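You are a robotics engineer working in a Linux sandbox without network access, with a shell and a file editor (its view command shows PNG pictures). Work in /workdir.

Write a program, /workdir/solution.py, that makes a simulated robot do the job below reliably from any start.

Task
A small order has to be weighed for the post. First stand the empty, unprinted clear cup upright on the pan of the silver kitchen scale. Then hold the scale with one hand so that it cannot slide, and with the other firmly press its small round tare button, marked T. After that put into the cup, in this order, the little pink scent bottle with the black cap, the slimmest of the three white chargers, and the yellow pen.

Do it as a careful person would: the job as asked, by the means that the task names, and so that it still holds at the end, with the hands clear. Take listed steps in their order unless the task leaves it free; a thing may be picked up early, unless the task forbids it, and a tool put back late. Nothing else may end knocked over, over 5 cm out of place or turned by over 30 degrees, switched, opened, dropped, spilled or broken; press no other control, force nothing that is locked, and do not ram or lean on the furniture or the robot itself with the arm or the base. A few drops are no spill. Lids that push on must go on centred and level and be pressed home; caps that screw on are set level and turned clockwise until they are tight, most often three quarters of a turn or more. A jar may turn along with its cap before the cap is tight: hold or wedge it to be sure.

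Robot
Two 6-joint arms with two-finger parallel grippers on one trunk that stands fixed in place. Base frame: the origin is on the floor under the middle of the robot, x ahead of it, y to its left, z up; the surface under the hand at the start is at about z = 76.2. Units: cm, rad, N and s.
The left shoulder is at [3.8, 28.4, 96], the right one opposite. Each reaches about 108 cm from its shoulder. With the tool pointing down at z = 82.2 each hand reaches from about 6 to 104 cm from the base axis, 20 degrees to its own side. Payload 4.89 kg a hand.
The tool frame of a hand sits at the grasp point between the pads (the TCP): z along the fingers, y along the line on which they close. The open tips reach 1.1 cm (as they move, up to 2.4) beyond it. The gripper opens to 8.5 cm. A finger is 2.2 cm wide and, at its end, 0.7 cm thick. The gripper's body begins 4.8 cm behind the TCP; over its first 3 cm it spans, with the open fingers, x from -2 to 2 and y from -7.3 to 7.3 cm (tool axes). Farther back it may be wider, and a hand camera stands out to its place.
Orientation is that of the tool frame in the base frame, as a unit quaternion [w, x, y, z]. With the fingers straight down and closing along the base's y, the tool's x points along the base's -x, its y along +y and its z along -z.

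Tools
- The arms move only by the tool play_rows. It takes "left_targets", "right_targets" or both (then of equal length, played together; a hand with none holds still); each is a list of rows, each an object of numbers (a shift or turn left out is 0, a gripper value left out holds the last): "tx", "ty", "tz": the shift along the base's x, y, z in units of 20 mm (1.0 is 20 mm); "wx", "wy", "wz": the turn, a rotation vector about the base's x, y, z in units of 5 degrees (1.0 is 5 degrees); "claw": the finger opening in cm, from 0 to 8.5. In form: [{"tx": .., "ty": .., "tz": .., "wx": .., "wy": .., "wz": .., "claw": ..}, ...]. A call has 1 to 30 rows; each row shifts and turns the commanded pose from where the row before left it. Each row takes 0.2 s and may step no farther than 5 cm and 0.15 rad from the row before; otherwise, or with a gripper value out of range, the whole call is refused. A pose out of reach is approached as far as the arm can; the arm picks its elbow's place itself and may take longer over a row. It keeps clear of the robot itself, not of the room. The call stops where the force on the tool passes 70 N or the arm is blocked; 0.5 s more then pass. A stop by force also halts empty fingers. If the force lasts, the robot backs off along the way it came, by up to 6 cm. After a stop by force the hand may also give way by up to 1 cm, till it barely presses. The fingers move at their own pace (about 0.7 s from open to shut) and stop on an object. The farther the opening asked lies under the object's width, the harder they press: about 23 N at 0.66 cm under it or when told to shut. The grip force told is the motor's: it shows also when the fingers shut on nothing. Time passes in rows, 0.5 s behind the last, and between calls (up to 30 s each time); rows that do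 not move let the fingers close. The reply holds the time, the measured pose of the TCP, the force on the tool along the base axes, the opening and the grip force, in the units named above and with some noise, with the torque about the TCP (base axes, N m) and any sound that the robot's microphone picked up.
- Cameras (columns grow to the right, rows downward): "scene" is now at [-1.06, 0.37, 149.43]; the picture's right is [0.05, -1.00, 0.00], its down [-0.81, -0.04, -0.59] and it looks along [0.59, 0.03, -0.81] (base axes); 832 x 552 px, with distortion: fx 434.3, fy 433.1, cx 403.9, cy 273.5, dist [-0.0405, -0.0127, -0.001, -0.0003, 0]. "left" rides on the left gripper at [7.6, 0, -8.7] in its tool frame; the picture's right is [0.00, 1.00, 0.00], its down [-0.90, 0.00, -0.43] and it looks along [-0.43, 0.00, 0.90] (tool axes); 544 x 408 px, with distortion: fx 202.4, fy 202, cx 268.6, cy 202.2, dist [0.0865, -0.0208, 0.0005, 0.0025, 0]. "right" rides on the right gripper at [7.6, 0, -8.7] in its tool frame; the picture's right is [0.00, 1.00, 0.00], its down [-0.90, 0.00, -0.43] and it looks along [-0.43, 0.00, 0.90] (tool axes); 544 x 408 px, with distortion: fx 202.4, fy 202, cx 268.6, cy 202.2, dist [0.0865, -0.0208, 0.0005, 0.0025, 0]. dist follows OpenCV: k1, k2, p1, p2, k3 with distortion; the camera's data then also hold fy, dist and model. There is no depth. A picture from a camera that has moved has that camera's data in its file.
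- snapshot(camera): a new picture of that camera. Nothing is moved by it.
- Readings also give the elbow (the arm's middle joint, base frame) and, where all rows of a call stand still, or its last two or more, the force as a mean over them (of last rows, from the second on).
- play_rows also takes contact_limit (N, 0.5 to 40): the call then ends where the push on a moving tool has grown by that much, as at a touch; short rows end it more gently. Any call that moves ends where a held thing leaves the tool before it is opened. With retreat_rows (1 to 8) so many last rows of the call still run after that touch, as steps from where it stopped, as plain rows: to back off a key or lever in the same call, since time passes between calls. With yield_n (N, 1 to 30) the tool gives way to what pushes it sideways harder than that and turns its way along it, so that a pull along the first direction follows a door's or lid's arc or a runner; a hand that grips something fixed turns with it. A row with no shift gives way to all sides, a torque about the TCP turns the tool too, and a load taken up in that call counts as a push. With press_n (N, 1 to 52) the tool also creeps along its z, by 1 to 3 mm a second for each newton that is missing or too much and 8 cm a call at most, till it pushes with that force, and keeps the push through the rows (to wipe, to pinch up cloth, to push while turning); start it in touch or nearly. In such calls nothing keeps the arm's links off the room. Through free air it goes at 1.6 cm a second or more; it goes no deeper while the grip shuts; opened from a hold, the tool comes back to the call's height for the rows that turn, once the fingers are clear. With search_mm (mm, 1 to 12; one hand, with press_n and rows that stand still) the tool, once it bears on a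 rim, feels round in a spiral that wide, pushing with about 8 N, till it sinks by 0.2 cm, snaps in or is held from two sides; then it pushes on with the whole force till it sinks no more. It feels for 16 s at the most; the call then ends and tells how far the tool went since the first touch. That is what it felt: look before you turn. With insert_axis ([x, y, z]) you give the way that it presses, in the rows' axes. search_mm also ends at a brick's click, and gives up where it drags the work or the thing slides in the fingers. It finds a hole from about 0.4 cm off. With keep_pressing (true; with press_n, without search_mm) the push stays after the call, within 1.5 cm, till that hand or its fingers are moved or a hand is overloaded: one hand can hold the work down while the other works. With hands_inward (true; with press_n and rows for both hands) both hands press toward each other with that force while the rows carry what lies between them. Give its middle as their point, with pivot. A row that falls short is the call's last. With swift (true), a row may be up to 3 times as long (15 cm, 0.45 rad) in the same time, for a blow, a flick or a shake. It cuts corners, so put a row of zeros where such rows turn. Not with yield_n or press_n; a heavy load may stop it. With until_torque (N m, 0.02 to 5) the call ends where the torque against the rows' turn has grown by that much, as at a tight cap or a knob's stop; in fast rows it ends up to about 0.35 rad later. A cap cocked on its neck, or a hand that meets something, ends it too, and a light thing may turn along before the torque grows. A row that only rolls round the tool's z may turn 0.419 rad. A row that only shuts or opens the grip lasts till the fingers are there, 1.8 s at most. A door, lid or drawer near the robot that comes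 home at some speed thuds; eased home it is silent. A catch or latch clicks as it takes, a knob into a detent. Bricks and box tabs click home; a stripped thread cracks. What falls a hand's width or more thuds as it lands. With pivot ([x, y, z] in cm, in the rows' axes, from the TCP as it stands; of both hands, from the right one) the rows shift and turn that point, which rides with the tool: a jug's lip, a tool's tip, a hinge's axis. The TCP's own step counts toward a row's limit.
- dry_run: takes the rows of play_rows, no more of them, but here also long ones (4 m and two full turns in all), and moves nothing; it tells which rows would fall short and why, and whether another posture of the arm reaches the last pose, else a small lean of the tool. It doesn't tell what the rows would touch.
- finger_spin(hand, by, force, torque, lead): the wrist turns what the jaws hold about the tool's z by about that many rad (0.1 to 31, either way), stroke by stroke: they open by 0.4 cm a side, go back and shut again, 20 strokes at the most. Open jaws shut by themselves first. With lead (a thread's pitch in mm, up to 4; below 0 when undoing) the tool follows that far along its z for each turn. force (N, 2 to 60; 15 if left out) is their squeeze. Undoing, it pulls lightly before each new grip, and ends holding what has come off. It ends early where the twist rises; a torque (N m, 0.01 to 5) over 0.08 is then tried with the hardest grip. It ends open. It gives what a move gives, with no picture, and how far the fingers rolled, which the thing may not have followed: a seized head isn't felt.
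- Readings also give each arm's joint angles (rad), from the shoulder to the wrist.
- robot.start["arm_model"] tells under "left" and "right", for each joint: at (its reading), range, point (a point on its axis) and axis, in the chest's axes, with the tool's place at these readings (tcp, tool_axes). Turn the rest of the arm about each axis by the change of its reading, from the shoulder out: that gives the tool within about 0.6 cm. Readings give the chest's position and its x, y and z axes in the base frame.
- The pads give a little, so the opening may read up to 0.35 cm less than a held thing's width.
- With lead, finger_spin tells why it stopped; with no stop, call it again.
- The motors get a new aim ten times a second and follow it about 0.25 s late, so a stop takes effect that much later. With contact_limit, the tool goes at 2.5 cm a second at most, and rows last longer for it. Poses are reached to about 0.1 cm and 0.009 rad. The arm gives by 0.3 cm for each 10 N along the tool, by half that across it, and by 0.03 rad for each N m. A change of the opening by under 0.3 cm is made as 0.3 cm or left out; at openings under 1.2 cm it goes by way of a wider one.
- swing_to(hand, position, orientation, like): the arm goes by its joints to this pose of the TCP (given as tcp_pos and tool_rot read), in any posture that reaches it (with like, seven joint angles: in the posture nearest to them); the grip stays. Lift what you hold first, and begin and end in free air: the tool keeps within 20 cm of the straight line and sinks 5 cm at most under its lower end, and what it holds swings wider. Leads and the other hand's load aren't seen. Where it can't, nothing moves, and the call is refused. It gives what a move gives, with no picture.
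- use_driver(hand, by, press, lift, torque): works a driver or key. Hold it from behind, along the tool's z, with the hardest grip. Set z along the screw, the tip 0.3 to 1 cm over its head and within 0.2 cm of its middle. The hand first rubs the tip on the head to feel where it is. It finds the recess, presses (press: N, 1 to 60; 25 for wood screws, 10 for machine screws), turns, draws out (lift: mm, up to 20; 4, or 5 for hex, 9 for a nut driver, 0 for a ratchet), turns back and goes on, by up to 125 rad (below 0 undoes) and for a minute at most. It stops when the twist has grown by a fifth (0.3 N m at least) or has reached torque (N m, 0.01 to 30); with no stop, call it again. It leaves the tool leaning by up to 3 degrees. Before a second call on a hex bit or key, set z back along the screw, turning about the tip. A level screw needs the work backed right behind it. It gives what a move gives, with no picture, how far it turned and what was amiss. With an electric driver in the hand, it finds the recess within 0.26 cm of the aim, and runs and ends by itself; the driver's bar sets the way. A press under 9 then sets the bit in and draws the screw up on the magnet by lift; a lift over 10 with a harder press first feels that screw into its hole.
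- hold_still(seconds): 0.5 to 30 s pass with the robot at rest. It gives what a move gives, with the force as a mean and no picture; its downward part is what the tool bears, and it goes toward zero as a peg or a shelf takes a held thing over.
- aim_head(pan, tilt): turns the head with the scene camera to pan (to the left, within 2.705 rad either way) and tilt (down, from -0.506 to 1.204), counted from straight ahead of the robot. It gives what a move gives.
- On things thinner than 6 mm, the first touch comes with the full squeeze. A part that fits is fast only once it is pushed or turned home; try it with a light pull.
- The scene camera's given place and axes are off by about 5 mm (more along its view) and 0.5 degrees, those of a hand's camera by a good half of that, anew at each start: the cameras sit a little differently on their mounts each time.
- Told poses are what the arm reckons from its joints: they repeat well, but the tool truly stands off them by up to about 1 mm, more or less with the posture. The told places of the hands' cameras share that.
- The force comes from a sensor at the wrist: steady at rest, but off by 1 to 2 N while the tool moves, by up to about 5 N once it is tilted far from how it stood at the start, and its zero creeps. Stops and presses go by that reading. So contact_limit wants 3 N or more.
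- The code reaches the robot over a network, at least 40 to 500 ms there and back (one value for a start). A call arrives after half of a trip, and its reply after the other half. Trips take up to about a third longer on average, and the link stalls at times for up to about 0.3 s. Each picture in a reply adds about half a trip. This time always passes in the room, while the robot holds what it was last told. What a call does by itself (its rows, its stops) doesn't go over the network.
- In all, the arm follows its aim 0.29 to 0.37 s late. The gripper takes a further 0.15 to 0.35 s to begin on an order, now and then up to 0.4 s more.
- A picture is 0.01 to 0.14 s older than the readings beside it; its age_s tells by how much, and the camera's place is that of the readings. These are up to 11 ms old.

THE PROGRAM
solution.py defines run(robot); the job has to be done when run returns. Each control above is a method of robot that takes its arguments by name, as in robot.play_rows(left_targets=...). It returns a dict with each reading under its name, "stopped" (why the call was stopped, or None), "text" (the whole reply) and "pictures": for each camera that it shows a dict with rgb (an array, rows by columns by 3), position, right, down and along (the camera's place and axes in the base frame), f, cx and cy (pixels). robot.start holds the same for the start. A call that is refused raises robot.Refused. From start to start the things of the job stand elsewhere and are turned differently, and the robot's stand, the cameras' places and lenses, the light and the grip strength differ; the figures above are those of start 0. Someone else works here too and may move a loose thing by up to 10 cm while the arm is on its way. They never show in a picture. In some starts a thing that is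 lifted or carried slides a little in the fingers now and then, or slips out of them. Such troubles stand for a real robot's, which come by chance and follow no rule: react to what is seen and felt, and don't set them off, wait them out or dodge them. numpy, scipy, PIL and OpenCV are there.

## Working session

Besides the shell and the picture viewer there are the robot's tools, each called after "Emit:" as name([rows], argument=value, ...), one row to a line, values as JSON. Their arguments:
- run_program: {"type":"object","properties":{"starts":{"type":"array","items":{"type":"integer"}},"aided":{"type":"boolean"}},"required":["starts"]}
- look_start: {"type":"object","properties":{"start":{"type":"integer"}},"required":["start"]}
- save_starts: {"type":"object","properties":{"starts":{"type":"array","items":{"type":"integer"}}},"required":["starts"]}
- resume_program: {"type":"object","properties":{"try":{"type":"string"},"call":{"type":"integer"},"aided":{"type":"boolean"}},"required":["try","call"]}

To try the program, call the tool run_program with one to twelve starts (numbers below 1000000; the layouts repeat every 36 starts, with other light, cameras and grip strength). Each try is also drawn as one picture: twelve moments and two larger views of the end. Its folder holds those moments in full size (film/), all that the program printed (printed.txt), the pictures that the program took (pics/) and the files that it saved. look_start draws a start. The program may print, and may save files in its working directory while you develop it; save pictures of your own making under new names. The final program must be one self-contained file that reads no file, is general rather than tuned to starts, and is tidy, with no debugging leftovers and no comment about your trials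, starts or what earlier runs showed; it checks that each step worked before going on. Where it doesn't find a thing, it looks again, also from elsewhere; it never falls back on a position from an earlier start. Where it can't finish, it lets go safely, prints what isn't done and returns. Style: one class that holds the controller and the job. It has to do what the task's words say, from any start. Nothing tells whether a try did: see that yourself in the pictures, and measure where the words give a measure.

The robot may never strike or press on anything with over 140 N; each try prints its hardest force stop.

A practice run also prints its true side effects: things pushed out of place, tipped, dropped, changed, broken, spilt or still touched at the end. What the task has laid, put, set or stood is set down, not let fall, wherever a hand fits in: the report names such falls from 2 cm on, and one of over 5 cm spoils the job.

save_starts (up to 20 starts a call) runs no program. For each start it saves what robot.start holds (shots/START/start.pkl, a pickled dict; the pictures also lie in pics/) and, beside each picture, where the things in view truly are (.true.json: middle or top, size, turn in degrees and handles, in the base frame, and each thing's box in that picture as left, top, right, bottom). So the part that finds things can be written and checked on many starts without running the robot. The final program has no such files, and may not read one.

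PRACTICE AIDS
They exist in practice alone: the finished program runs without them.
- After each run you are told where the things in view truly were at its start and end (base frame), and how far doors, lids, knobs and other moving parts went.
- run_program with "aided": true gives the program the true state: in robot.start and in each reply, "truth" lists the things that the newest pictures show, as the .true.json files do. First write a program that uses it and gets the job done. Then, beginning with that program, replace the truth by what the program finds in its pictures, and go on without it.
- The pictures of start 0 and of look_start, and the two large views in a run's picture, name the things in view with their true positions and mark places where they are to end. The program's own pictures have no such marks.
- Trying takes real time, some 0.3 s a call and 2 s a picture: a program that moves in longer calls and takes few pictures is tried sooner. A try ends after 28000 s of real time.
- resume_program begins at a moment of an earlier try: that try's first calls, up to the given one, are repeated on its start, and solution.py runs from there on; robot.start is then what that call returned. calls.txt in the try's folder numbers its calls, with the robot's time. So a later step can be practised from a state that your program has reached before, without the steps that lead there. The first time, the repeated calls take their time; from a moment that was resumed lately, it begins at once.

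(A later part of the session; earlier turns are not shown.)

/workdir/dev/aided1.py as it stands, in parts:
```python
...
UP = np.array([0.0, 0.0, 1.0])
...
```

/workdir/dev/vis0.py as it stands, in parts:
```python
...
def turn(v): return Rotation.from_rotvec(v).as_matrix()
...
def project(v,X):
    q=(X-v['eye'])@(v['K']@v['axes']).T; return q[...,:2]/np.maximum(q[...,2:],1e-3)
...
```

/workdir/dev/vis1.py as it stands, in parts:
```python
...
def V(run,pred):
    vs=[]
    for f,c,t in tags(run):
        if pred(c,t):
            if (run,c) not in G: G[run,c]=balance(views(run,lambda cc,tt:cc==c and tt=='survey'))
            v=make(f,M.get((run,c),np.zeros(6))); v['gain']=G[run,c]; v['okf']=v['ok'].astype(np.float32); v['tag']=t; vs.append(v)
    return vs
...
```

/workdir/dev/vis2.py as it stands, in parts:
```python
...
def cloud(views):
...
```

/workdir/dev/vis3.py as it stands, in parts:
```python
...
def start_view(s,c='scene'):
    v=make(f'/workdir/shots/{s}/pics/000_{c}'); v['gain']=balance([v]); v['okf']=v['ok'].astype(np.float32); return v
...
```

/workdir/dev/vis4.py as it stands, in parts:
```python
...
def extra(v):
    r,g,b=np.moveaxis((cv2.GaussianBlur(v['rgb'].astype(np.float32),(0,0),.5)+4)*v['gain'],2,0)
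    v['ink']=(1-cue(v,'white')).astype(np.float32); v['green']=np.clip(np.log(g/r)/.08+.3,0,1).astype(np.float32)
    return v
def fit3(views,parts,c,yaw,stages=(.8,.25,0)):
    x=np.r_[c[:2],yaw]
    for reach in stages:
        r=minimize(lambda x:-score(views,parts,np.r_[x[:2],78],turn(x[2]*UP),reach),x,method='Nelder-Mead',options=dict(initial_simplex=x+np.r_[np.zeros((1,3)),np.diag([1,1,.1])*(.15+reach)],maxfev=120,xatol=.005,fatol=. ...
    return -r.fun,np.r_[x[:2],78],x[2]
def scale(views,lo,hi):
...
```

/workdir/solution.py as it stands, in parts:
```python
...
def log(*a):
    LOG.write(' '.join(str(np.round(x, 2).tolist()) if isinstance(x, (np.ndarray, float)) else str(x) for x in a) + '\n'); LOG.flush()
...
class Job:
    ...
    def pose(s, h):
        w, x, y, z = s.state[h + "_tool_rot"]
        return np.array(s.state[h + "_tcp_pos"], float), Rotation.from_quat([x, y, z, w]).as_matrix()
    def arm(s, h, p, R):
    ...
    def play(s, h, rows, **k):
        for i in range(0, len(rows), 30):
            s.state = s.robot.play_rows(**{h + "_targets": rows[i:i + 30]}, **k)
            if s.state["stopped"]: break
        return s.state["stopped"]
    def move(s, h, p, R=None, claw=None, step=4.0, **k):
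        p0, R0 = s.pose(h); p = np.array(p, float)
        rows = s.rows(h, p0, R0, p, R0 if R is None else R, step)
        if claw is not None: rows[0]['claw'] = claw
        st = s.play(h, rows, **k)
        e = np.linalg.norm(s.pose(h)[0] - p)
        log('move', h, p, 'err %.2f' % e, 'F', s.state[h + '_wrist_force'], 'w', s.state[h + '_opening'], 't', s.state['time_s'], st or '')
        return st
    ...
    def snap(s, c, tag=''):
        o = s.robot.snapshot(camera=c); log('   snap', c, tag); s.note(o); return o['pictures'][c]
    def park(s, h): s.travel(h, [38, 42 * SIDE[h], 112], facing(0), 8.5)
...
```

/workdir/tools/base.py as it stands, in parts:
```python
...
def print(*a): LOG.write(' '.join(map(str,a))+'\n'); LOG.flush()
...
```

```bash
cd /workdir; cat tools/cam.py tools/tags.py tools/truth.py tools/mont.py; cat runs/011_start0/log.txt | head -150; ls runs/011_start0
```

```text
import numpy as np,cv2,json
def load(f):
    f=f[:-4] if f.endswith('.png') else f
    p=json.load(open(f+'.json'))
    for k in ('position','right','down','along','dist'): p[k]=np.array(p[k],float)
    p['rgb']=cv2.imread(f+'.png')[:,:,::-1].copy(); return p
def proj(p,X):
    X=np.asarray(X,float); d=X-p['position']; z=d@p['along']; x=d@p['right']/z; y=d@p['down']/z
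    k1,k2,p1,p2,k3=p['dist']; r=x*x+y*y; g=1+k1*r+k2*r*r+k3*r**3
    return np.stack([p['f']*(x*g+2*p1*x*y+p2*(r+2*x*x))+p['cx'],p['fy']*(y*g+p1*(r+2*y*y)+2*p2*x*y)+p['cy']],-1)
def ray(p,uv):
    K=np.array([[p['f'],0,p['cx']],[0,p['fy'],p['cy']],[0,0,1]])
    n=cv2.undistortPointsIter(np.array(uv,float).reshape(-1,1,2),K,p['dist'],None,None,(3,30,1e-9)).reshape(-1,2)
    d=n[:,:1]*p['right']+n[:,1:]*p['down']+p['along']; d/=np.linalg.norm(d,axis=1)[:,None]
    return d.reshape(np.shape(uv)[:-1]+(3,))
def onz(p,uv,z):
    d=ray(p,uv); return p['position']+d*((z-p['position'][2])/d[...,2:3])
def tri(*obs):
    A=np.zeros((3,3));b=np.zeros(3)
    for p,uv in obs:
        d=ray(p,uv);M=np.eye(3)-np.outer(d,d);A+=M;b+=M@p['position']
    X=np.linalg.solve(A,b); return X.round(2),[round(float(np.linalg.norm(proj(p,X)-uv)),1) for p,uv in obs]
def zoom(p,cx,cy,h,k,gamma=0.7,marks=()):
    x0,y0=int(cx-h),int(cy-h)
    im=cv2.copyMakeBorder(p['rgb'][:,:,::-1],300,300,300,300,0)[y0+300:y0+300+2*h,x0+300:x0+300+2*h]
    im=(255*(im/255.)**gamma).astype(np.uint8); im=cv2.resize(im,None,fx=k,fy=k,interpolation=cv2.INTER_CUBIC)
    st=10 if h<60 else 20
    for x in range((x0//st+1)*st,x0+2*h,st):
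        u=int((x-x0+.5)*k); cv2.line(im,(u,0),(u,8),(0,255,0)); cv2.putText(im,str(x),(u-12,20),0,.38,(0,255,0))
    for y in range((y0//st+1)*st,y0+2*h,st):
        u=int((y-y0+.5)*k); cv2.line(im,(0,u),(8,u),(0,255,0)); cv2.putText(im,str(y),(10,u+4),0,.38,(0,255,0))
    for X in marks:
        u,v=proj(p,X); cv2.circle(im,(int((u-x0+.5)*k),int((v-y0+.5)*k)),2,(0,0,255),-1)
    return im
def rect(p,x0,x1,y0,y1,z,k,gamma=1,grid=0):
    xs=np.arange(x1,x0,-1/k); ys=np.arange(y1,y0,-1/k)
    Y,X=np.meshgrid(ys,xs); uv=proj(p,np.stack([X,Y,z+0*X],-1)).astype(np.float32)
    im=cv2.remap(p['rgb'][:,:,::-1],uv[...,0],uv[...,1],cv2.INTER_CUBIC); im=(255*(im/255.)**gamma).astype(np.uint8)
    if grid:
        for x in np.arange(np.ceil(x0),x1,grid): v=int((x1-x)*k); cv2.line(im,(0,v),(12,v),(0,255,0)); cv2.putText(im,'%g'%x,(14,v+4),0,.4,(0,255,0))
        for y in np.arange(np.ceil(y0),y1,grid): u=int((y1-y)*k); cv2.line(im,(u,0),(u,12),(0,255,0)); cv2.putText(im,'%g'%y,(u-8,24),0,.4,(0,255,0))
    return im
import glob,re
def tags(run):
    "list of (file stem, camera, tag) in order"
    fs=sorted(f[:-4] for f in glob.glob(f'/workdir/runs/{run}/pics/*.png') if '/000_' not in f)
    tg=[l.split(None,2)[1:] for l in open(f'/workdir/runs/{run}/log.txt') if l.startswith('   snap')]
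    assert len(fs)==len(tg),(len(fs),len(tg))
    return [(f,t[0],t[1].strip() if len(t)>1 else '') for f,t in zip(fs,tg)]
if __name__=='__main__':
    import sys
    print(' '.join(f.split('/')[-1]+':'+t.replace(' ','_') for f,c,t in tags(sys.argv[1])))
import json,glob,os
names=['plain clear cup','kitchen scale','kitchen scale pan','kitchen scale tare button','pink scent bottle','slim white charger','small white charger','big white charger','yellow pen','spray button']
def truth(s):
    T={}
    for f in glob.glob(f'/workdir/shots/{s}/pics/*.true.json'):
        for t in json.load(open(f))['things']:
            T[t['name']]=t
    return T
if __name__=='__main__':
    alln=set()
    for n in names:
        print('==',n)
        for s in range(36):
            T=truth(s); alln|=set(T)
            if n in T:
                t=T[n]; print(s,t.get('centre',t.get('top')),t.get('size'),t.get('yaw'),t.get('tilt'),t.get('foot_top_z'))
    print(alln)
import cv2,numpy as np,sys,os
# mont.py out cols scale files...
out,cols,k=sys.argv[1],int(sys.argv[2]),float(sys.argv[3])
ims=[]
for f in sys.argv[4:]:
    im=cv2.imread(f); im=cv2.resize(im,None,fx=k,fy=k,interpolation=cv2.INTER_CUBIC if k>1 else cv2.INTER_AREA)
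    cv2.putText(im,os.path.basename(f)[:-4],(5,18),0,0.6,(0,255,0),2); ims.append(im)
H=max(i.shape[0] for i in ims);W=max(i.shape[1] for i in ims)
ims=[cv2.copyMakeBorder(i,0,H-i.shape[0],0,W-i.shape[1],0) for i in ims]
while len(ims)%cols: ims.append(np.zeros_like(ims[0]))
cv2.imwrite(out,np.vstack([np.hstack(ims[i:i+cols]) for i in range(0,len(ims),cols)]))
move right [38.0, -42.0, 112.0] err 0.07 F [-0.3, -0.4, 0.2] w 8.53 t 2.2 
move left [64.0, 8.0, 108.0] err 0.03 F [0.3, 0.4, -0.1] w 8.53 t 4.7 
   snap left survey
move left [72.0, 26.0, 110.0] err 0.11 F [0.5, 0.6, -0.8] w 8.53 t 7.4 
   snap left survey
move left [66.0, 40.0, 108.0] err 0.04 F [0.0, 0.2, -0.2] w 8.53 t 10.1 
   snap left survey
move left [66.0, 28.0, 106.0] err 0.07 F [-0.4, 0.6, -0.8] w 8.53 t 12.8 
   snap left survey
move left [38.0, 42.0, 112.0] err 0.15 F [-0.1, 0.1, -0.7] w 8.53 t 17.1 
   snap scene survey
move right [50.0, -32.0, 106.0] err 0.06 F [0.0, -1.0, -0.8] w 8.53 t 20.1 
   snap right survey
move right [50.0, -18.0, 104.0] err 0.07 F [0.0, -0.7, -1.1] w 8.53 t 23.0 
   snap right survey
move right [56.0, -6.0, 104.0] err 0.12 F [-0.8, -0.2, -1.0] w 8.53 t 25.9 
   snap right survey
move right [54.0, -20.0, 104.0] err 0.09 F [-0.6, -1.1, -0.6] w 8.53 t 28.6 
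   snap right survey
move right [27.95, -12.52, 100.0] err 0.13 F [0.6, -1.4, -0.1] w 8.53 t 34.5 
   snap right scale
cup az 285
move right [42.97, -35.83, 100.0] err 0.03 F [0.4, -0.4, -0.8] w 4.0 t 37.0 
move right [42.97, -35.83, 96.6] err 0.04 F [0.3, -0.9, -0.3] w 3.97 t 38.1 
   snap right cup hover
move right [42.97, -35.83, 88.6] err 0.04 F [-0.2, -1.3, -0.1] w 3.97 t 42.5 
   snap right cup at
grip right 0 0.28 17.8 [-0.2, -1.6, 0.1] None
move right [42.93, -35.84, 93.58] err 0.02 F [0.8, 0.2, -1.4] w 0.28 t 46.5 
   snap right cup lifted
      TRUTH plain clear cup [41.7, -31.1, 82.9] -> [41.7, -31.1, 87.9] 120.0 0
move right [30.53, -16.84, 93.58] err 0.05 F [0.3, -0.3, -0.8] w 0.28 t 49.2 
   snap right cup over
   snap scene 
off [0.0, 0.0, 0.0] 0
move right [30.49, -16.85, 89.36] err 1.66 F [-0.3, -0.3, 1.3] w 0.28 t 51.9 stopped in row 8 (right hand): the force on the tool changed by as much as was asked; the commanded pose now lies on the row's line, as far along as the tool got
grip right 3 3.01 0.1 [-0.1, -0.5, 0.3] None
move right [30.56, -16.85, 100.02] err 0.03 F [0.6, -0.5, -0.8] w 3.01 t 55.8 
   snap right cup placed
move right [30.53, -16.85, 105.0] err 0.01 F [-0.2, -0.8, -1.0] w 3.01 t 57.3 
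move right [38.0, -42.0, 112.0] err 0.06 F [-0.5, -0.1, 0.1] w 8.53 t 59.6 
   snap scene 
      TRUTH plain clear cup [41.7, -31.1, 87.9] -> [29.2, -12.1, 84.7] 120.0 0
button [25.63, -0.86, 78.3] [25.6, -0.9, 78.1]
tare plan right 8.04 4.63 4.28 [-0.42, 0.0, -0.91] [0.21, -0.37, -0.91]
move right [38.0, -42.0, 112.0] err 0.07 F [-0.5, -0.6, 0.2] w 8.53 t 61.1 
move right [37.29, -2.69, 100.0] err 0.09 F [0.5, -1.9, -0.5] w 0.0 t 67.1 
move right [37.29, -2.69, 90.6] err 0.04 F [1.0, -0.3, 0.1] w 0.0 t 68.6 
   snap right hold hover
move right [37.29, -2.69, 82.1] err 0.07 F [0.2, -1.6, -0.6] w 0.0 t 70.3 
move right [37.29, -2.69, 79.6] err 0.99 F [0.2, -0.5, 0.6] w 0.0 t 72.3 stopped in row 7 (right hand): the force on the tool changed by as much as was asked; the commanded pose now lies on the row's line, as far along as the tool got
hold [-3.1, -2.5, 15.1] None
move left [25.57, -0.77, 100.0] err 0.07 F [-1.1, 0.7, -0.4] w 0.0 t 77.6 
move left [25.57, -0.77, 88.9] err 0.09 F [-1.0, 0.9, 0.1] w 0.0 t 79.0 
   snap left press hover
move left [25.57, -0.77, 82.4] err 0.07 F [-1.7, 0.9, 0.2] w 0.0 t 80.5 
move left [25.57, -0.77, 79.9] err 0.81 F [0.6, 0.2, 2.0] w 0.0 t 82.7 stopped in row 7 (left hand): the force on the tool changed by as much as was asked; the commanded pose now lies on the row's line, as far along as the tool got
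press [-1.5, 2.5, 21.7] [-2.7, -2.5, 15.0] None
move left [25.57, -0.77, 88.9] err 0.84 F [-1.3, 1.0, -1.6] w 0.0 t 87.2 
   snap left pressed
move right [37.29, -2.69, 90.6] err 0.40 F [-0.3, -0.6, -0.4] w 0.0 t 91.7 
   snap right released
move left [25.61, -0.82, 105.0] err 0.05 F [-1.4, 0.6, -1.0] w 0.0 t 93.8 
move left [38.0, 42.0, 112.0] err 0.10 F [-0.4, -0.2, -0.3] w 8.49 t 97.1 
move right [37.3, -2.71, 105.0] err 0.06 F [-0.1, -0.1, 0.1] w 0.0 t 98.8 
move right [38.0, -42.0, 112.0] err 0.14 F [0.2, -0.3, -0.7] w 8.53 t 104.9 
   snap scene tared
move left [74.01, 38.27, 105.0] err 0.04 F [-0.3, 1.2, -0.7] w 8.49 t 108.0 
   snap left pink scent bottle a
move left [76.54, 43.71, 105.0] err 0.03 F [-1.0, 0.7, -1.5] w 8.49 t 109.5 
   snap left pink scent bottle b
move left [70.74, 43.1, 105.0] err 0.07 F [-0.7, 1.2, -0.6] w 8.49 t 111.0 
   snap left pink scent bottle c
move left [80.6, 44.9, 105.0] err 0.10 F [-1.7, 1.1, 0.0] w 4.5 t 113.5 
   snap left hover far
move left [82.31, 40.19, 91.24] err 0.08 F [-1.4, 0.5, 0.6] w 4.5 t 120.4 
   snap left hover near
move left [83.13, 37.94, 84.66] err 0.08 F [-1.6, 0.1, -0.2] w 4.5 t 124.4 
   snap left at
grip left 0 2.51 23.3 [-1.3, 0.2, 0.0] None
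move left [83.13, 37.91, 88.74] err 0.10 F [-0.9, 0.2, -0.9] w 2.51 t 128.3 
   snap left lifted
      TRUTH pink scent bottle [83.4, 37.2, 79.2] -> [83.4, 37.2, 83.1] -90.0 0
      TRUTH black scent cap [83.4, 37.2, 83.4] -> [83.4, 37.2, 87.3] -90.0 0
move left [81.84, 41.53, 110.32] err 0.04 F [-1.0, 0.6, -0.8] w 2.51 t 131.7 
move left [81.83, 41.56, 108.0] err 0.06 F [-1.5, 1.1, 0.2] w 2.51 t 132.7 
move left [29.52, -12.84, 108.0] err 0.14 F [-1.6, 0.8, -0.4] w 2.51 t 139.1 
   snap left over cup
move left [29.52, -12.84, 92.9] err 0.04 F [-0.7, 1.5, 0.2] w 2.51 t 146.2 
move left [29.52, -12.84, 89.9] err 0.09 F [-1.6, 0.7, -0.4] w 2.51 t 148.3 
   snap left in cup
grip left 3.11 3.13 0.1 [-1.5, 0.8, 0.2] None
move left [29.52, -12.84, 103.9] err 0.04 F [-0.9, 1.7, -1.0] w 3.13 t 152.9 
   snap left released
move left [29.52, -12.8, 105.0] err 0.03 F [-1.3, 1.0, -0.8] w 3.13 t 154.2 
move left [38.0, 42.0, 112.0] err 0.11 F [-1.3, 1.4, 0.1] w 8.49 t 157.8 
   snap scene after
      TRUTH pink scent bottle [83.4, 37.2, 83.1] -> [30.5, -13.7, 81.4] -75.0 0
      TRUTH black scent cap [83.4, 37.2, 87.3] -> [30.5, -13.7, 85.6] -75.0 0
move left [61.88, 26.1, 105.0] err 0.07 F [-1.3, 0.5, 0.1] w 8.53 t 160.5 
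move left [61.88, 26.1, 98.0] err 0.12 F [-1.7, -0.2, -0.1] w 8.49 t 161.8 
   snap left slim white charger a
move left [61.88, 32.1, 98.0] err 0.05 F [-1.1, 0.0, 0.1] w 8.49 t 163.3 
   snap left slim white charger b
move left [56.88, 29.1, 98.0] err 0.08 F [-0.6, 0.8, 0.2] w 8.49 t 164.8 
   snap left slim white charger c
move left [56.85, 29.17, 105.0] err 0.03 F [-0.9, 0.7, 0.4] w 8.53 t 166.4 
move left [59.7, 29.1, 105.0] err 0.06 F [-1.9, 0.2, 0.3] w 7.01 t 169.9 
   snap left hover far
move left [59.7, 29.1, 88.1] err 0.05 F [-0.3, 0.7, 0.2] w 7.01 t 177.8 
   snap left hover near
move left [59.7, 29.1, 81.1] err 0.07 F [-1.1, 0.6, 0.6] w 7.01 t 181.7 
   snap left at
grip left 0 6.01 22.7 [-1.1, 0.6, 0.6] None
move left [59.65, 29.15, 85.09] err 0.04 F [-0.4, 0.1, -0.6] w 6.01 t 185.4 
   snap left lifted
      TRUTH slim white charger [59.7, 29.1, 79.6] -> [59.6, 29.1, 83.6] 180.0 0
move left [59.62, 29.17, 100.0] err 0.07 F [-1.1, 0.7, -0.8] w 6.01 t 187.5 
move left [29.0, -11.64, 100.0] err 0.13 F [-0.4, 0.8, -0.7] w 6.01 t 192.8 
   snap left over cup
move left [29.0, -11.64, 93.8] err 0.09 F [0.0, 0.5, 0.6] w 6.01 t 196.3 
move left [29.0, -11.64, 90.8] err 0.07 F [-1.1, 0.7, -0.2] w 6.01 t 198.5 
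   snap left in cup
grip left 6.61 6.51 0.0 [-0.9, 0.6, 1.4] None
move left [29.0, -11.64, 104.8] err 0.17 F [-0.7, 1.0, -1.7] w 6.51 t 202.6 
   snap left released
move left [38.0, 42.0, 112.0] err 0.09 F [-0.8, 0.7, -0.8] w 8.59 t 206.5 
   snap scene after
      TRUTH plain clear cup [29.2, -12.1, 84.7] -> [38.2, 42.0, 106.6] -171.0 1
      TRUTH pink scent bottle [30.5, -13.7, 81.4] -> [40.2, 42.5, 103.2] -4.0 1
      TRUTH slim white charger [59.6, 29.1, 83.6] -> [37.6, 42.7, 102.7] 90.0 149
      TRUTH black scent cap [30.5, -13.7, 85.6] -> [40.3, 42.5, 107.4] -4.0 1
move left [89.84, 25.35, 105.0] err 0.16 F [0.1, 1.2, -0.3] w 8.53 t 211.4 
   snap left yellow pen a
      TRUTH plain clear cup [38.2, 42.0, 106.6] -> [71.7, 23.2, 87.1] 177.0 75
      TRUTH pink scent bottle [40.2, 42.5, 103.2] -> [73.8, 25.6, 85.5] -15.0 96
      TRUTH slim white charger [37.6, 42.7, 102.7] -> [71.5, 28.2, 85.7] 138.0 101
move left [87.31, 30.79, 105.0] err 0.07 F [0.4, 0.4, -0.7] w 8.53 t 212.9 
   snap left yellow pen b
      TRUTH black scent cap [40.3, 42.5, 107.4] -> [72.7, 21.6, 85.0] -15.0 96
move left [84.04, 25.96, 105.0] err 0.09 F [0.9, 1.8, 0.0] w 8.53 t 215.3 
   snap left yellow pen c
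move left [85.28, 20.52, 105.0] err 0.10 F [2.4, 0.7, -1.6] w 3.01 t 218.0 
   snap left hover far
move left [89.54, 25.09, 96.55] err 0.09 F [1.6, 0.9, -0.4] w 3.01 t 224.1 
   snap left hover near
move left [92.38, 28.13, 90.92] err 0.05 F [1.0, 0.8, -0.1] w 3.01 t 228.1 
   snap left at
grip left 0 1.08 22.9 [1.1, 0.4, 0.0] None
move left [92.88, 27.38, 94.84] err 0.04 F [2.1, 0.6, -1.3] w 1.08 t 231.8 
calls.txt
film
film.png
log.txt
pics
printed.txt
solution.py
```

View /workdir/start0/pics/000_scene.png

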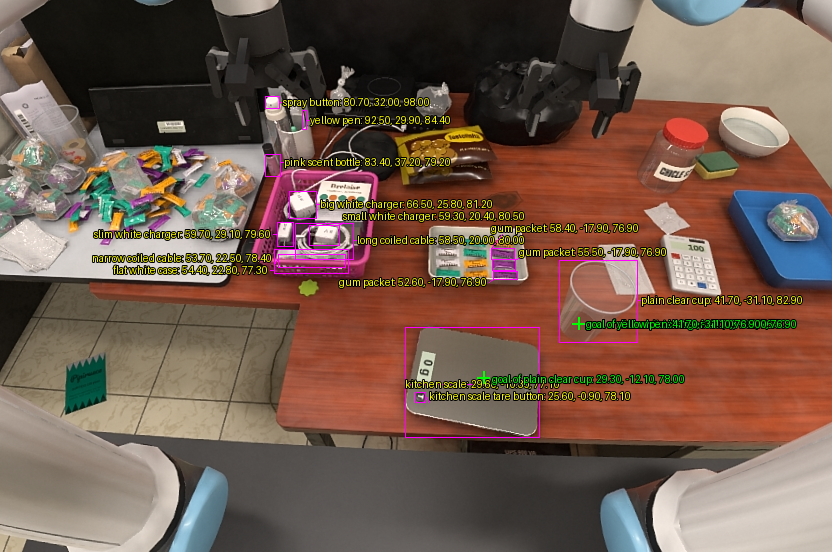

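```bash
cd /workdir/dev; cat > /tmp/r.py <<'E'
import sys; sys.path.insert(0,'/workdir/dev')
from vis4 import *
rows=[]
for run in RUNS:
    t=T(int(run[9:])); row=[]
    for tag in ('tared','scale','press hover'):
        v=V(run,lambda c,g:g==tag)[0] if tag!='tared' else start_view(int(run[9:]))
        o=scale([extra(v)],t['scale']-20,t['scale']+20)[0]
        yaw=o[2] if np.cos(o[2]-np.radians(t['yaw']))>0 else o[2]+np.pi
        X,Y=np.meshgrid(np.arange(-9,9,.05),np.arange(-6,-11.5,-.05))
        P=np.stack([X,Y,0*X],-1)@turn(yaw*UP).T+o[1]
        uv=project(v,P).astype(np.float32)
        im=cv2.remap(v['rgb'],uv,None,cv2.INTER_CUBIC)
        im=np.clip(im*v['gain']*60,0,255).astype(np.uint8)[...,::-1].copy()
        for x in range(-8,9): cv2.line(im,(int((x+9)*20),0),(int((x+9)*20),5 if x else 12),(0,0,255))
        for y in range(7,12): cv2.line(im,(0,(y-6)*20),(6,(y-6)*20),(0,0,255))
        row.append(im)
    rows.append(np.hstack(row))
cv2.imwrite('/workdir/view/a.png',np.vstack(rows))
E
python /tmp/r.py
```

```text
(no output)
```

View /workdir/view/a.png

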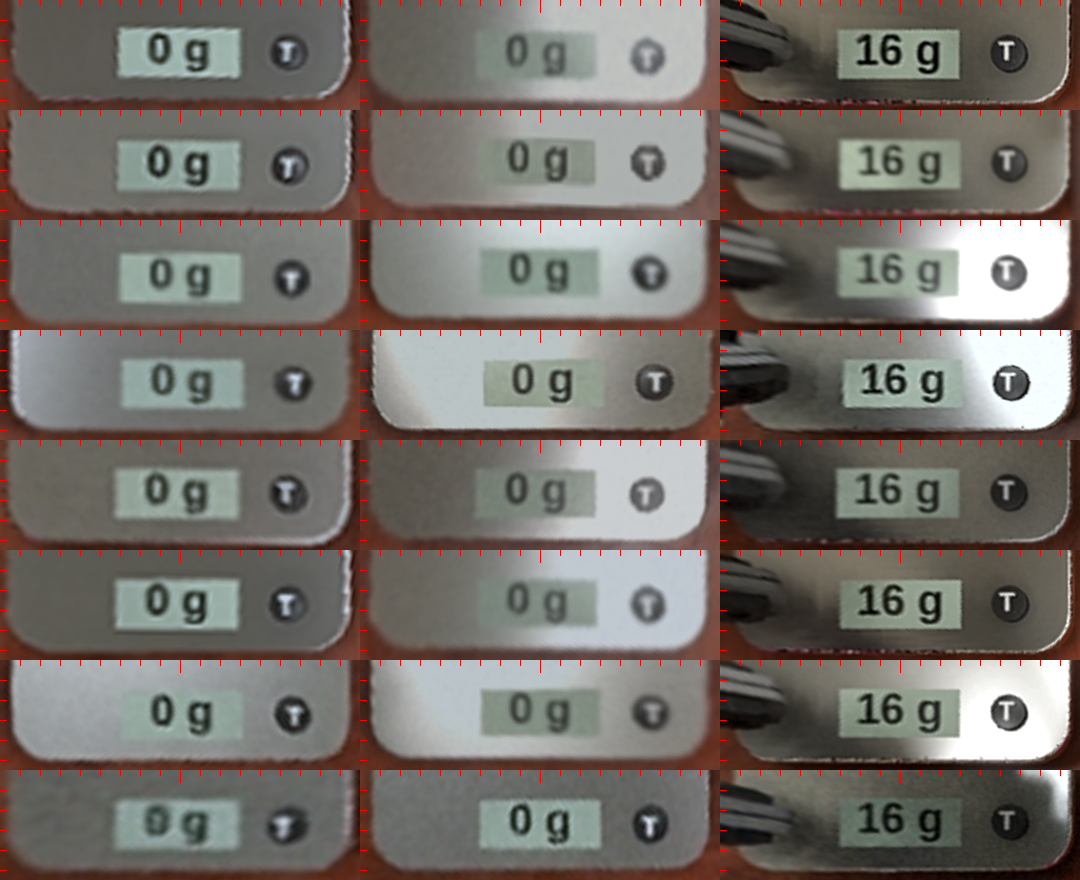

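```bash
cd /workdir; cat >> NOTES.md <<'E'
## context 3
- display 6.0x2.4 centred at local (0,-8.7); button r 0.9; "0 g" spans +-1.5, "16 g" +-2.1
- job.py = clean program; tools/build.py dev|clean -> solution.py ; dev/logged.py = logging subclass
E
cat > job.py <<'E'
"""Weigh a small order: stand the clear cup on the scale, tare the scale, then fill the cup.

Lengths are in cm and places in the robot's base frame; headings and tilts are in degrees.
A pose is a position and a matrix whose columns are the axes of the thing or tool.
A ball is a row (x, y, z, radius); hands, arms and held things are modelled by balls.
"""
import itertools
from functools import partial
from types import SimpleNamespace as Record

import cv2
import numpy as np
from scipy import ndimage
from scipy.optimize import least_squares, minimize
from scipy.spatial import cKDTree
from scipy.spatial.transform import Rotation

UP = np.array([0.0, 0.0, 1.0])
SIDE = {"left": 1, "right": -1}
OTHER = {"left": "right", "right": "left"}
HAND_CAMERA = np.array([7.6, 0.0, -8.7])
WIDE_OPEN = 8.5
TABLE = 76.2
CRUISE = 105.0
WORK_AREA = np.array([[14.0, -80.0], [112.0, 80.0]])
TRIES = 6

CUP, SCALE = "clear cup", "scale"
BOTTLE, CHARGER, PEN = "pink scent bottle", "slim white charger", "yellow pen"
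ORDER = (BOTTLE, CHARGER, PEN)

# The cup: its height, the thickness of its floor, and its radii.
CUP_HEIGHT, CUP_FLOOR = 13.35, 0.4
CUP_RIM, CUP_MOUTH, CUP_FOOT = 5.3, 5.0, 3.1

# The scale: places on it, from the middle of its top.
SCALE_TOP = TABLE + 1.8
SCALE_HALF = (8.5, 11.0)
PAN, DISPLAY, BUTTON, CORNER = (0, 1.8, 0), (0, -8.7, 0), (5.4, -8.7, 0.3), (-6.3, -8.7, 0)

# Things as rounded prisms along their own z:
# (half width, half depth, corner radius, bottom, top, shift along y, colour, weight).
PARTS = {
    SCALE: [(*SCALE_HALF, 2.0, -0.3, 0.0, 0, "grey", 1.0)],
    BOTTLE: [(1.25, 1.25, 1.25, -3.0, 3.0, 0, "pink", 1.0), (1.2, 1.2, 1.2, 3.0, 5.2, 0, "dark", 0.5)],
    CHARGER: [(1.0, 1.3, 0.45, -2.15, 2.15, 0, "white", 1.0),
              (0.3, 0.06, 0.03, 2.3, 3.8, -0.63, "white", 0.15),
              (0.3, 0.06, 0.03, 2.3, 3.8, 0.63, "white", 0.15)],
    PEN: [(0.56, 0.56, 0.56, -2.35, 2.35, 0, "yellow", 1.0), (0.5, 0.5, 0.5, -6.0, -2.35, 0, "white", 0.35)],
}
ITEMS = {
    BOTTLE: Record(colour="pink", radius=1.25, ends=(-3.0, 5.2), inset=1.2),
    CHARGER: Record(colour="white", radius=1.3, ends=(-2.2, 3.8)),
    PEN: Record(colour="yellow", radius=0.55, ends=(-13.15, 2.35), inset=2.4),
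}
# The step in a colour map that counts as half an edge.
SOFTNESS = {"pink": 0.8, "yellow": 0.8, "white": 0.15, "dark": 0.4, "grey": 0.6}
# Match scores that are believed at the first look, and after several looks.
SURE = {CUP: 0.34, SCALE: 0.62, BOTTLE: 0.62, CHARGER: 0.74, PEN: 0.66}
FAIR = {CUP: 0.27, SCALE: 0.55, BOTTLE: 0.48, CHARGER: 0.64, PEN: 0.54}


class Weighing:
    """Controls both arms and their cameras, and does the job."""

    def __init__(self, robot):
        self.robot = robot
        self.state = robot.start
        self.mount = {camera: np.zeros(6) for camera in robot.start["pictures"]}
        self.gain = {}
        self.album = []
        self.scene = None
        self.clouds = []
        self.known = {}
        self.decoys = {name: [] for name in SURE}
        self.trail = {name: [] for name in SURE}
        self.failed_grasps = []
        self.spots_in_cup = []
        self.reading = None
        self.load = None

    # ---------------------------------------------------------------- geometry

    @staticmethod
    def unit(vectors):
        return vectors / np.maximum(np.linalg.norm(vectors, axis=-1, keepdims=True), 1e-9)

    @staticmethod
    def turn(axis, degrees=np.degrees(1)):
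        """Rotation about a unit axis, or by a rotation vector if no angle is given."""
        return Rotation.from_rotvec(np.radians(degrees) * np.asarray(axis, float)).as_matrix()

    @staticmethod
    def level(heading):
        angle = np.radians(heading)
        return np.stack([np.cos(angle), np.sin(angle), np.zeros_like(angle)], -1)

    @staticmethod
    def facing(heading, tilt=0):
        """Tool axes with the fingers down, tilted forward along the heading."""
        return Rotation.from_euler("ZY", [heading, -tilt], degrees=True).as_matrix() * [-1, 1, -1]

    @staticmethod
    def apart(first, second):
        return np.linalg.norm(np.asarray(first)[..., :2] - np.asarray(second)[..., :2], axis=-1)

    @staticmethod
    def placed(balls, position, axes):
        return np.c_[balls[:, :3] @ axes.T + position, balls[:, 3]]

    @staticmethod
    def grid(low, high, step, heights):
        spans = np.arange(low[0], high[0], step), np.arange(low[1], high[1], step), heights
        return np.stack(np.meshgrid(*spans, indexing="ij"), -1).astype(np.float32)

    @staticmethod
    def disc(size):
        return cv2.getStructuringElement(cv2.MORPH_ELLIPSE, (int(size) | 1,) * 2)

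    @staticmethod
    def climb(score, steps, effort):
        """The best score near zero, and the arguments that give it."""
        simplex = np.vstack([np.zeros(len(steps)), np.diag(steps)])
        options = {"initial_simplex": simplex, "maxfev": effort, "xatol": 0.008, "fatol": 0.002}
        result = minimize(lambda x: -score(x), simplex[0], method="Nelder-Mead", options=options)
        return -result.fun, result.x

    def frame(self, z_axis, y_axis):
        y_axis = self.unit(y_axis - (y_axis @ z_axis) * z_axis)
        return np.c_[np.cross(y_axis, z_axis), y_axis, z_axis]

    def on_scale(self, place):
        return self.known[SCALE].centre + self.known[SCALE].axes @ place

    # ---------------------------------------------------------------- the robot's body

    def pose(self, hand):
        w, x, y, z = self.state[hand + "_tool_rot"]
        return np.array(self.state[hand + "_tcp_pos"], float), Rotation.from_quat([x, y, z, w]).as_matrix()

    @staticmethod
    def shoulder(hand):
        return np.array([6.0, 42.0 * SIDE[hand], 96.0])

    def arm(self, hand, position, axes):
        """The posture in which an arm holds a tool pose, and whether it can."""
        shoulder, upper, fore = self.shoulder(hand), 42.5, 39.2
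        wrist = position - 24.2 * axes[:, 2]
        sweep = np.arctan2(*(wrist - shoulder)[1::-1])
        sweep += SIDE[hand] * np.arcsin(13.4 / max(13.4, self.apart(wrist, shoulder)))
        outward = self.level(np.degrees(sweep))
        link = self.unit(np.cross(axes[:, 2], np.cross(UP, outward)))
        bend = wrist - 10 * link
        twist = np.arctan2(-link @ axes[:, 1], -link @ axes[:, 0])
        out, up = (bend - shoulder) @ outward, (bend - shoulder)[2]
        span = np.hypot(out, up)
        rise = np.arctan2(up, out) + np.arccos(np.clip((upper**2 + span**2 - fore**2) / (2 * upper * span), -1, 1))
        elbow = shoulder + upper * (np.cos(rise) * outward + np.sin(rise) * UP)
        joints = [elbow, shoulder + out * outward + up * UP, bend, wrist]
        return Record(fits=16 < span < 80.3 and abs(twist) < 2.85, sweep=sweep, twist=twist, joints=joints)

    @staticmethod
    def tip(opening):
        """How far the finger tips reach beyond the TCP."""
        return 2.4 - 0.014 * opening**2

    def hand_balls(self, opening):
        tip, half = self.tip(opening), opening / 2
        balls = [(0, 0, z, 4) for z in (-11, -14, -17, -20)] + [(5, 0, -11, 2)]
        for side in (-1, 1):
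            balls += [(x, side * (half + 0.35), tip - 0.35, 0.35) for x in (-0.75, 0, 0.75)]
            balls += [(x, side * (half + 0.65), tip - back, 0.6) for x in (-0.5, 0.5) for back in (1.2, 2.2, 3.2)]
            for x in (-1, 1):
                knuckle = (0.6 * x, side * (5 + 0.15 * opening), -6.2 - 0.3 * opening, 1.15)
                balls += list(np.linspace((0.1 * x, side * (half + 1.9), tip - 5.1, 1.15), knuckle, 4))
            balls += [(0, 2.5 * side, -7, 2), (-3.6, 1.5 * side, -10, 2), (8.1, side, -9.8, 2)]
        return np.array(balls)

    def limb_balls(self, hand, position, axes):
        """The shut hand with its wrist and forearm."""
        joints = self.arm(hand, position, axes).joints
        links = np.vstack([np.linspace(*ends, count) for *ends, count in zip(joints, joints[1:], (8, 3, 3))])
        return np.vstack([self.placed(self.hand_balls(0), position, axes), np.c_[links, np.full(len(links), 6.0)]])

    def hand_for(self, *places):
        return min(SIDE, key=lambda hand: sum(self.apart(place, self.shoulder(hand))**3 for place in places))

    # ---------------------------------------------------------------- motion

    def path(self, hand, start, goal, step):
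        """Poses along a straight line, turning the way round that the wrist allows."""
        first, last = self.arm(hand, *start), self.arm(hand, *goal)
        yaw = np.arctan2(*goal[1][1::-1, 1]) - np.arctan2(*start[1][1::-1, 1])
        yaw += 2 * np.pi * round((last.twist + last.sweep - first.twist - first.sweep - yaw) / (2 * np.pi))
        lean = Rotation.from_matrix(self.turn(-yaw * UP) @ goal[1] @ start[1].T).as_rotvec()
        count = max(1, np.linalg.norm(goal[0] - start[0]) / step, np.hypot(yaw, np.linalg.norm(lean)) / 0.125)
        return [(start[0] + t * (goal[0] - start[0]), self.turn(t * yaw * UP) @ self.turn(t * lean) @ start[1])
                for t in np.linspace(0, 1, int(np.ceil(count)) + 1)]

    def play(self, hand, rows, **options):
        """Play rows and tell whether they were stopped; raises if the load has left the fingers."""
        for first in range(0, len(rows), 30):
            self.state = self.robot.play_rows(**{hand + "_targets": rows[first:first + 30]}, **options)
            if self.state["stopped"]:
                break
        load = self.load
        if load and load.hand == hand and (self.state[hand + "_opening"] < 0.3 * load.width
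                                           or "held thing left" in str(self.state["stopped"])):
            self.load = None
            self.trail[load.name].insert(0, self.pose(hand)[0] * [1, 1, 0] + (TABLE + 2) * UP)
            raise RuntimeError(f"the {load.name} slipped out of the fingers")
        return bool(self.state["stopped"])

    def drive(self, hand, position, axes=None, claw=None, step=4.0, **options):
        """Go straight for a pose; gives the distance that is left."""
        start = self.pose(hand)
        poses = self.path(hand, start, (position, start[1] if axes is None else axes), step)
        rows = []
        for before, after in zip(poses, poses[1:]):
            spin = Rotation.from_matrix(after[1] @ before[1].T).as_rotvec(degrees=True)
            values = np.r_[(after[0] - before[0]) / 2, spin / 5].tolist()
            rows.append(dict(zip(("tx", "ty", "tz", "wx", "wy", "wz"), values)))
        if claw is not None:
            rows[0]["claw"] = float(claw)
        self.play(hand, rows, **options)
        return np.linalg.norm(self.pose(hand)[0] - position)

    def move(self, hand, position, axes=None, claw=None, step=4.0):
        if self.drive(hand, position, axes, claw, step) > 1.5:
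            raise RuntimeError(f"the {hand} hand did not get where it was sent")

    def feel(self, hand, position, step=0.6, force=4):
        """Creep toward a position until something is touched; gives the distance that is left."""
        return self.drive(hand, position, step=step, contact_limit=force)

    def rise(self, hand, height):
        position = self.pose(hand)[0]
        if position[2] < height - 0.5:
            self.move(hand, np.r_[position[:2], height], step=3.0)

    def travel(self, hand, position, axes, claw):
        """Go to a pose from above, over everything on the table."""
        self.rise(hand, CRUISE)
        self.move(hand, np.r_[position[:2], max(CRUISE, position[2])], axes, claw)
        if position[2] < CRUISE:
            self.move(hand, position, axes, step=3.0)

    def park(self, *hands):
        for hand in hands:
            position = np.array([34.0, 50.0 * SIDE[hand], 112.0])
            if np.linalg.norm(self.pose(hand)[0] - position) > 1:
                self.travel(hand, position, self.facing(0), WIDE_OPEN)

    def grip(self, hand, opening):
        self.play(hand, [{"claw": float(opening)}, {}, {}])
        return self.state[hand + "_opening"]

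    # ---------------------------------------------------------------- cameras

    def develop(self, camera, picture):
        """A view: the picture without distortion, the part of it that is usable, and its place."""
        lens = np.array([[picture["f"], 0, picture["cx"]], [0, picture["fy"], picture["cy"]], [0, 0, 1]])
        height, width = picture["rgb"].shape[:2]
        u, v = cv2.initUndistortRectifyMap(lens, np.array(picture["dist"]), None, lens, (width, height), cv2.CV_32FC1)
        usable = (u > 0) & (u < width - 1) & (v > 0) & (v < height - 1)
        if camera in SIDE:
            between_fingers = (v < 335) & (abs(u - picture["cx"]) < 8 * self.state[camera + "_opening"] - 3)
            usable &= (v < 226) | between_fingers
        rgb = cv2.remap(np.asarray(picture["rgb"], np.uint8), u, v, cv2.INTER_CUBIC, borderMode=cv2.BORDER_REPLICATE)
        told = np.array(picture["position"], float), np.array([picture[key] for key in ("right", "down", "along")])
        view = Record(camera=camera, rgb=rgb, usable=usable.astype(np.float32), lens=lens, told=told, maps={})
        return self.remount(view, self.mount[camera])

    def remount(self, view, mount):
        view.eye = view.told[0] + mount[:3] @ view.told[1]
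        view.axes = self.turn(mount[3:]) @ view.told[1]
        return view

    def look(self, camera):
        return self.develop(camera, self.robot.snapshot(camera=camera)["pictures"][camera])

    @staticmethod
    def project(view, points):
        image = (points - view.eye) @ (view.lens @ view.axes).T
        return (image[..., :2] / np.maximum(image[..., 2:], 1e-3)).astype(np.float32)

    def rays(self, view, pixels):
        return self.unit(np.c_[pixels, np.ones(len(pixels))] @ np.linalg.inv(view.lens).T @ view.axes)

    @staticmethod
    def sample(image, pixels):
        table = np.asarray(pixels, np.float32).reshape(len(pixels), -1, 2)
        return cv2.remap(image, table, None, cv2.INTER_LINEAR).reshape(pixels.shape[:-1])

    def calibrate(self, camera, views):
        """Find how a hand's camera really sits on its mount, from features that its views share."""
        sift = cv2.SIFT_create(1500, contrastThreshold=0.02)
        features = []
        for view in views:
            grey = (255 * (cv2.cvtColor(view.rgb, cv2.COLOR_RGB2GRAY) / 255)**0.7).astype(np.uint8)
            keys, marks = sift.detectAndCompute(grey, cv2.erode(view.usable.astype(np.uint8), np.ones((9, 9))))
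            if len(keys) > 1:
                features.append((view, np.array([key.pt for key in keys]) - 0.25, marks))
        pairs = []
        for (one, pixels, marks), (two, others, other_marks) in itertools.combinations(features, 2):
            found = [best for best, second in cv2.BFMatcher().knnMatch(marks, other_marks, k=2)
                     if best.distance < 0.75 * second.distance]
            pairs.append((one, pixels[[m.queryIdx for m in found]], two, others[[m.trainIdx for m in found]]))

        def misses(mount):
            for view in views:
                self.remount(view, mount)
            return np.concatenate([
                200 * (self.unit(np.cross(two.eye - one.eye, self.rays(one, pixels))) * self.rays(two, others)).sum(1)
                for one, pixels, two, others in pairs])

        mount, spread = self.mount[camera], np.repeat([0.3, 0.005], 3)
        for gate in (6, 1.5):
            good = abs(misses(mount)) < gate
            mount = least_squares(lambda x: np.r_[misses(x)[good], 0.4 * x / spread], mount,
                                  loss="soft_l1", f_scale=0.4, x_scale=spread).x
        self.mount[camera] = mount
        for view in views:
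            self.remount(view, mount)

    def balance(self, camera, views):
        """Take a camera's colour cast and brightness from the wooden table top."""
        pixels = np.vstack([cv2.blur(view.rgb, (3, 3))[view.usable > 0][::7] for view in views]) + 4.0
        pixels = pixels[pixels.max(1) > 50]
        tints, wood = np.log(pixels[:, ::2] / pixels[:, 1:2]), np.array([0.65, -0.35])
        for _ in range(8):
            near = np.linalg.norm(tints - wood, axis=1) < 0.2
            wood = tints[near].mean(0)
        self.gain[camera] = np.exp([0.62 - wood[0], 0, -0.32 - wood[1]]) / np.median(pixels[near, 1])

    def colour(self, view, name):
        """A map of how much each pixel has a colour."""
        if not view.maps:
            smooth = cv2.GaussianBlur(view.rgb.astype(np.float32), (0, 0), 0.5) + 4
            red, green, blue = channels = np.moveaxis(smooth * self.gain[view.camera].astype(np.float32), 2, 0)
            warm, cool, creamy = np.log(red / green), np.log(blue / green), np.maximum(green - blue, 0.01)

            def near(value, middle, spread):
                return 1 / (1 + ((value - middle) / spread)**4)

            view.maps = {
                "pink": near(warm, 0.37, 0.15) * near(cool, 0.16, 0.13) * np.clip(4 * green - 1.2, 0, 1),
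                "yellow": (np.clip(creamy / green / 0.75, 0, 1) * near((red - green) / creamy, 0.18, 0.22)
                           * np.clip(1.5 * green - 0.9, 0, 1)),
                "white": np.clip(np.log(2 * channels.min(0)) / 2.1, 0, 1.2),
                "dark": np.clip(np.log(1.9 / channels.max(0)) / 1.1, 0, 1),
                "grey": (np.clip((0.45 - (red - blue) / (red + blue)) / 0.35, 0, 1)
                         * np.clip((0.42 - warm) / 0.3, 0, 1)),
                "wood": near(warm, 0.62, 0.25) * near(cool, -0.32, 0.25),
                "light": np.log(2 * blue) / 2.1,
            }
        return view.maps[name]

    def overview(self):
        self.park(*SIDE)
        view = self.look("scene")
        self.balance("scene", [view])
        return view

    def survey(self):
        """Look the table over with both hands' cameras, and calibrate them on the way."""
        self.album = []
        for hand, side in SIDE.items():
            self.park(OTHER[hand])
            views = []
            for x, y, z, heading, tilt in ((54, 28, 110, 0, 10), (62, 8, 108, 55, 12), (76, 14, 113, 35, 28),
                                           (74, 28, 112, 0, 25), (68, 42, 110, -50, 15), (66, 28, 106, -105, 0)):
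                self.travel(hand, np.array([x, y * side, z], float), self.facing(heading * side, tilt), WIDE_OPEN)
                views.append(self.look(hand))
            self.calibrate(hand, views)
            self.balance(hand, views)
            self.album += views

    def look_round(self, hand, place, aside=0, height=CRUISE):
        """Three views of a place from close together, which also give the heights around it."""
        self.park(OTHER[hand])
        heading = np.degrees(np.arctan2(*(place - self.shoulder(hand))[1::-1])) + aside
        for tilt in np.arange(np.clip(0.6 * (self.apart(place, self.shoulder(hand)) - 45), 0, 30), 56, 5):
            axes = self.facing(heading, tilt)
            sight, eye = self.unit(axes @ [-0.2, 0, 1]), axes @ HAND_CAMERA
            middle = place + sight * (height + eye[2] - place[2]) / sight[2] - eye
            stations = middle + [-3 * axes[:, 1], 3 * axes[:, 1], -5 * self.level(heading)]
            if all(self.arm(hand, station, axes).fits and np.hypot(*station[:2]) > 24 for station in stations):
                break
        else:
            return []
        if self.apart(self.pose(hand)[0], middle) > 8:
            self.travel(hand, stations[0], axes, WIDE_OPEN)
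        else:
            self.rise(hand, height)
            self.move(hand, stations[0], axes, WIDE_OPEN)
        views = [self.look(hand)]
        for station in stations[1:]:
            self.move(hand, station, axes)
            views.append(self.look(hand))
        self.clouds.append(self.stereo(views))
        return views

    def stereo(self, views):
        """Points on the surfaces that the views share, by a sweep of level planes."""
        def detail(view):
            light = np.log(cv2.GaussianBlur(view.rgb.astype(np.float32), (0, 0), 0.7) + 25)
            return (light - cv2.GaussianBlur(light, (0, 0), 3)) * view.usable[..., None]

        def plane(view, z):
            camera = view.lens @ view.axes
            return np.c_[camera[:, :2], camera @ (z * UP - view.eye)]

        def product(one, two):
            return cv2.blur(cv2.transform(one * two, np.ones((1, 3))), (7, 7))

        first, (base, *others) = views[0], map(detail, views)
        heights, energy = np.arange(TABLE - 1.2, min(CRUISE - 3, first.eye[2] - 7), 0.4), product(base, base)
        agreement = []
        for z in heights:
            warped = [cv2.warpPerspective(other, plane(first, z) @ np.linalg.inv(plane(view, z)), energy.shape[::-1])
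                      for view, other in zip(views[1:], others)]
            one, two = (2 * product(base, other) / (energy + product(other, other) + 2e-4) for other in warped)
            agreement.append(0.5 * np.minimum(one, two) + 0.25 * (one + two))
        agreement = np.array(agreement)
        layer, best = agreement.argmax(0), agreement.max(0)
        agreement[abs(np.arange(len(heights))[:, None, None] - layer) < 5] = -1
        good = (best > 0.7) & (best - agreement.max(0) > 0.12) & ((base**2).sum(2) > 0.4 * energy)
        good &= cv2.erode(first.usable, np.ones((7, 7))) > 0
        rays = self.rays(first, np.argwhere(good)[:, ::-1])
        points = first.eye + rays * ((heights[layer[good]] - first.eye[2]) / rays[:, 2])[:, None]
        return points[cKDTree(points).query(points, 12)[0][:, -1] < 0.7]

    # ---------------------------------------------------------------- matching shapes to views

    def shape(self, name):
        """The corner points, colour and weight of each part of a thing."""
        rim = self.level(np.arange(11.25, 360, 22.5))
        parts = []
        for width, depth, corner, bottom, top, shift, colour, weight in PARTS[name]:
            section = np.sign(rim) * [width - corner, depth - corner, 0] + corner * rim + [0, shift, 0]
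            parts.append((np.vstack([section + bottom * UP, section + top * UP]), colour, weight))
        return parts

    def outline_match(self, view, shape, centre, axes, slack):
        """How well each part's colour ends along its outline, and how much of the outline is seen."""
        outlines = []
        for points, colour, weight in shape:
            points = points @ axes.T + centre
            hull = cv2.convexHull(self.project(view, points))[:, 0]
            edges = np.concatenate([hull[1:], hull[:1]]) - hull
            lengths = np.hypot(*edges.T) + 1e-6
            outlines.append((np.linalg.norm(points.mean(0) - view.eye), hull, edges, lengths,
                             edges[:, ::-1] * [1, -1] / lengths[:, None], colour, weight))
        total = seen = 0
        for far, hull, edges, lengths, normals, colour, weight in outlines:
            ends = np.cumsum(lengths)
            along = (np.arange(48) + 0.5) / 48 * ends[-1]
            edge = np.searchsorted(ends, along)
            points = hull[edge] + edges[edge] * (1 - (ends[edge] - along) / lengths[edge])[:, None]
            thickness, gap = (hull * normals).sum(1) @ lengths / 2 / ends[-1], max(1.1, slack * view.lens[0, 0] / far)
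            probes = points + np.array([-min(gap, thickness), gap, -thickness])[:, None, None] * normals[edge]
            shown = self.sample(view.usable, probes[1:2])[0] > 0.5
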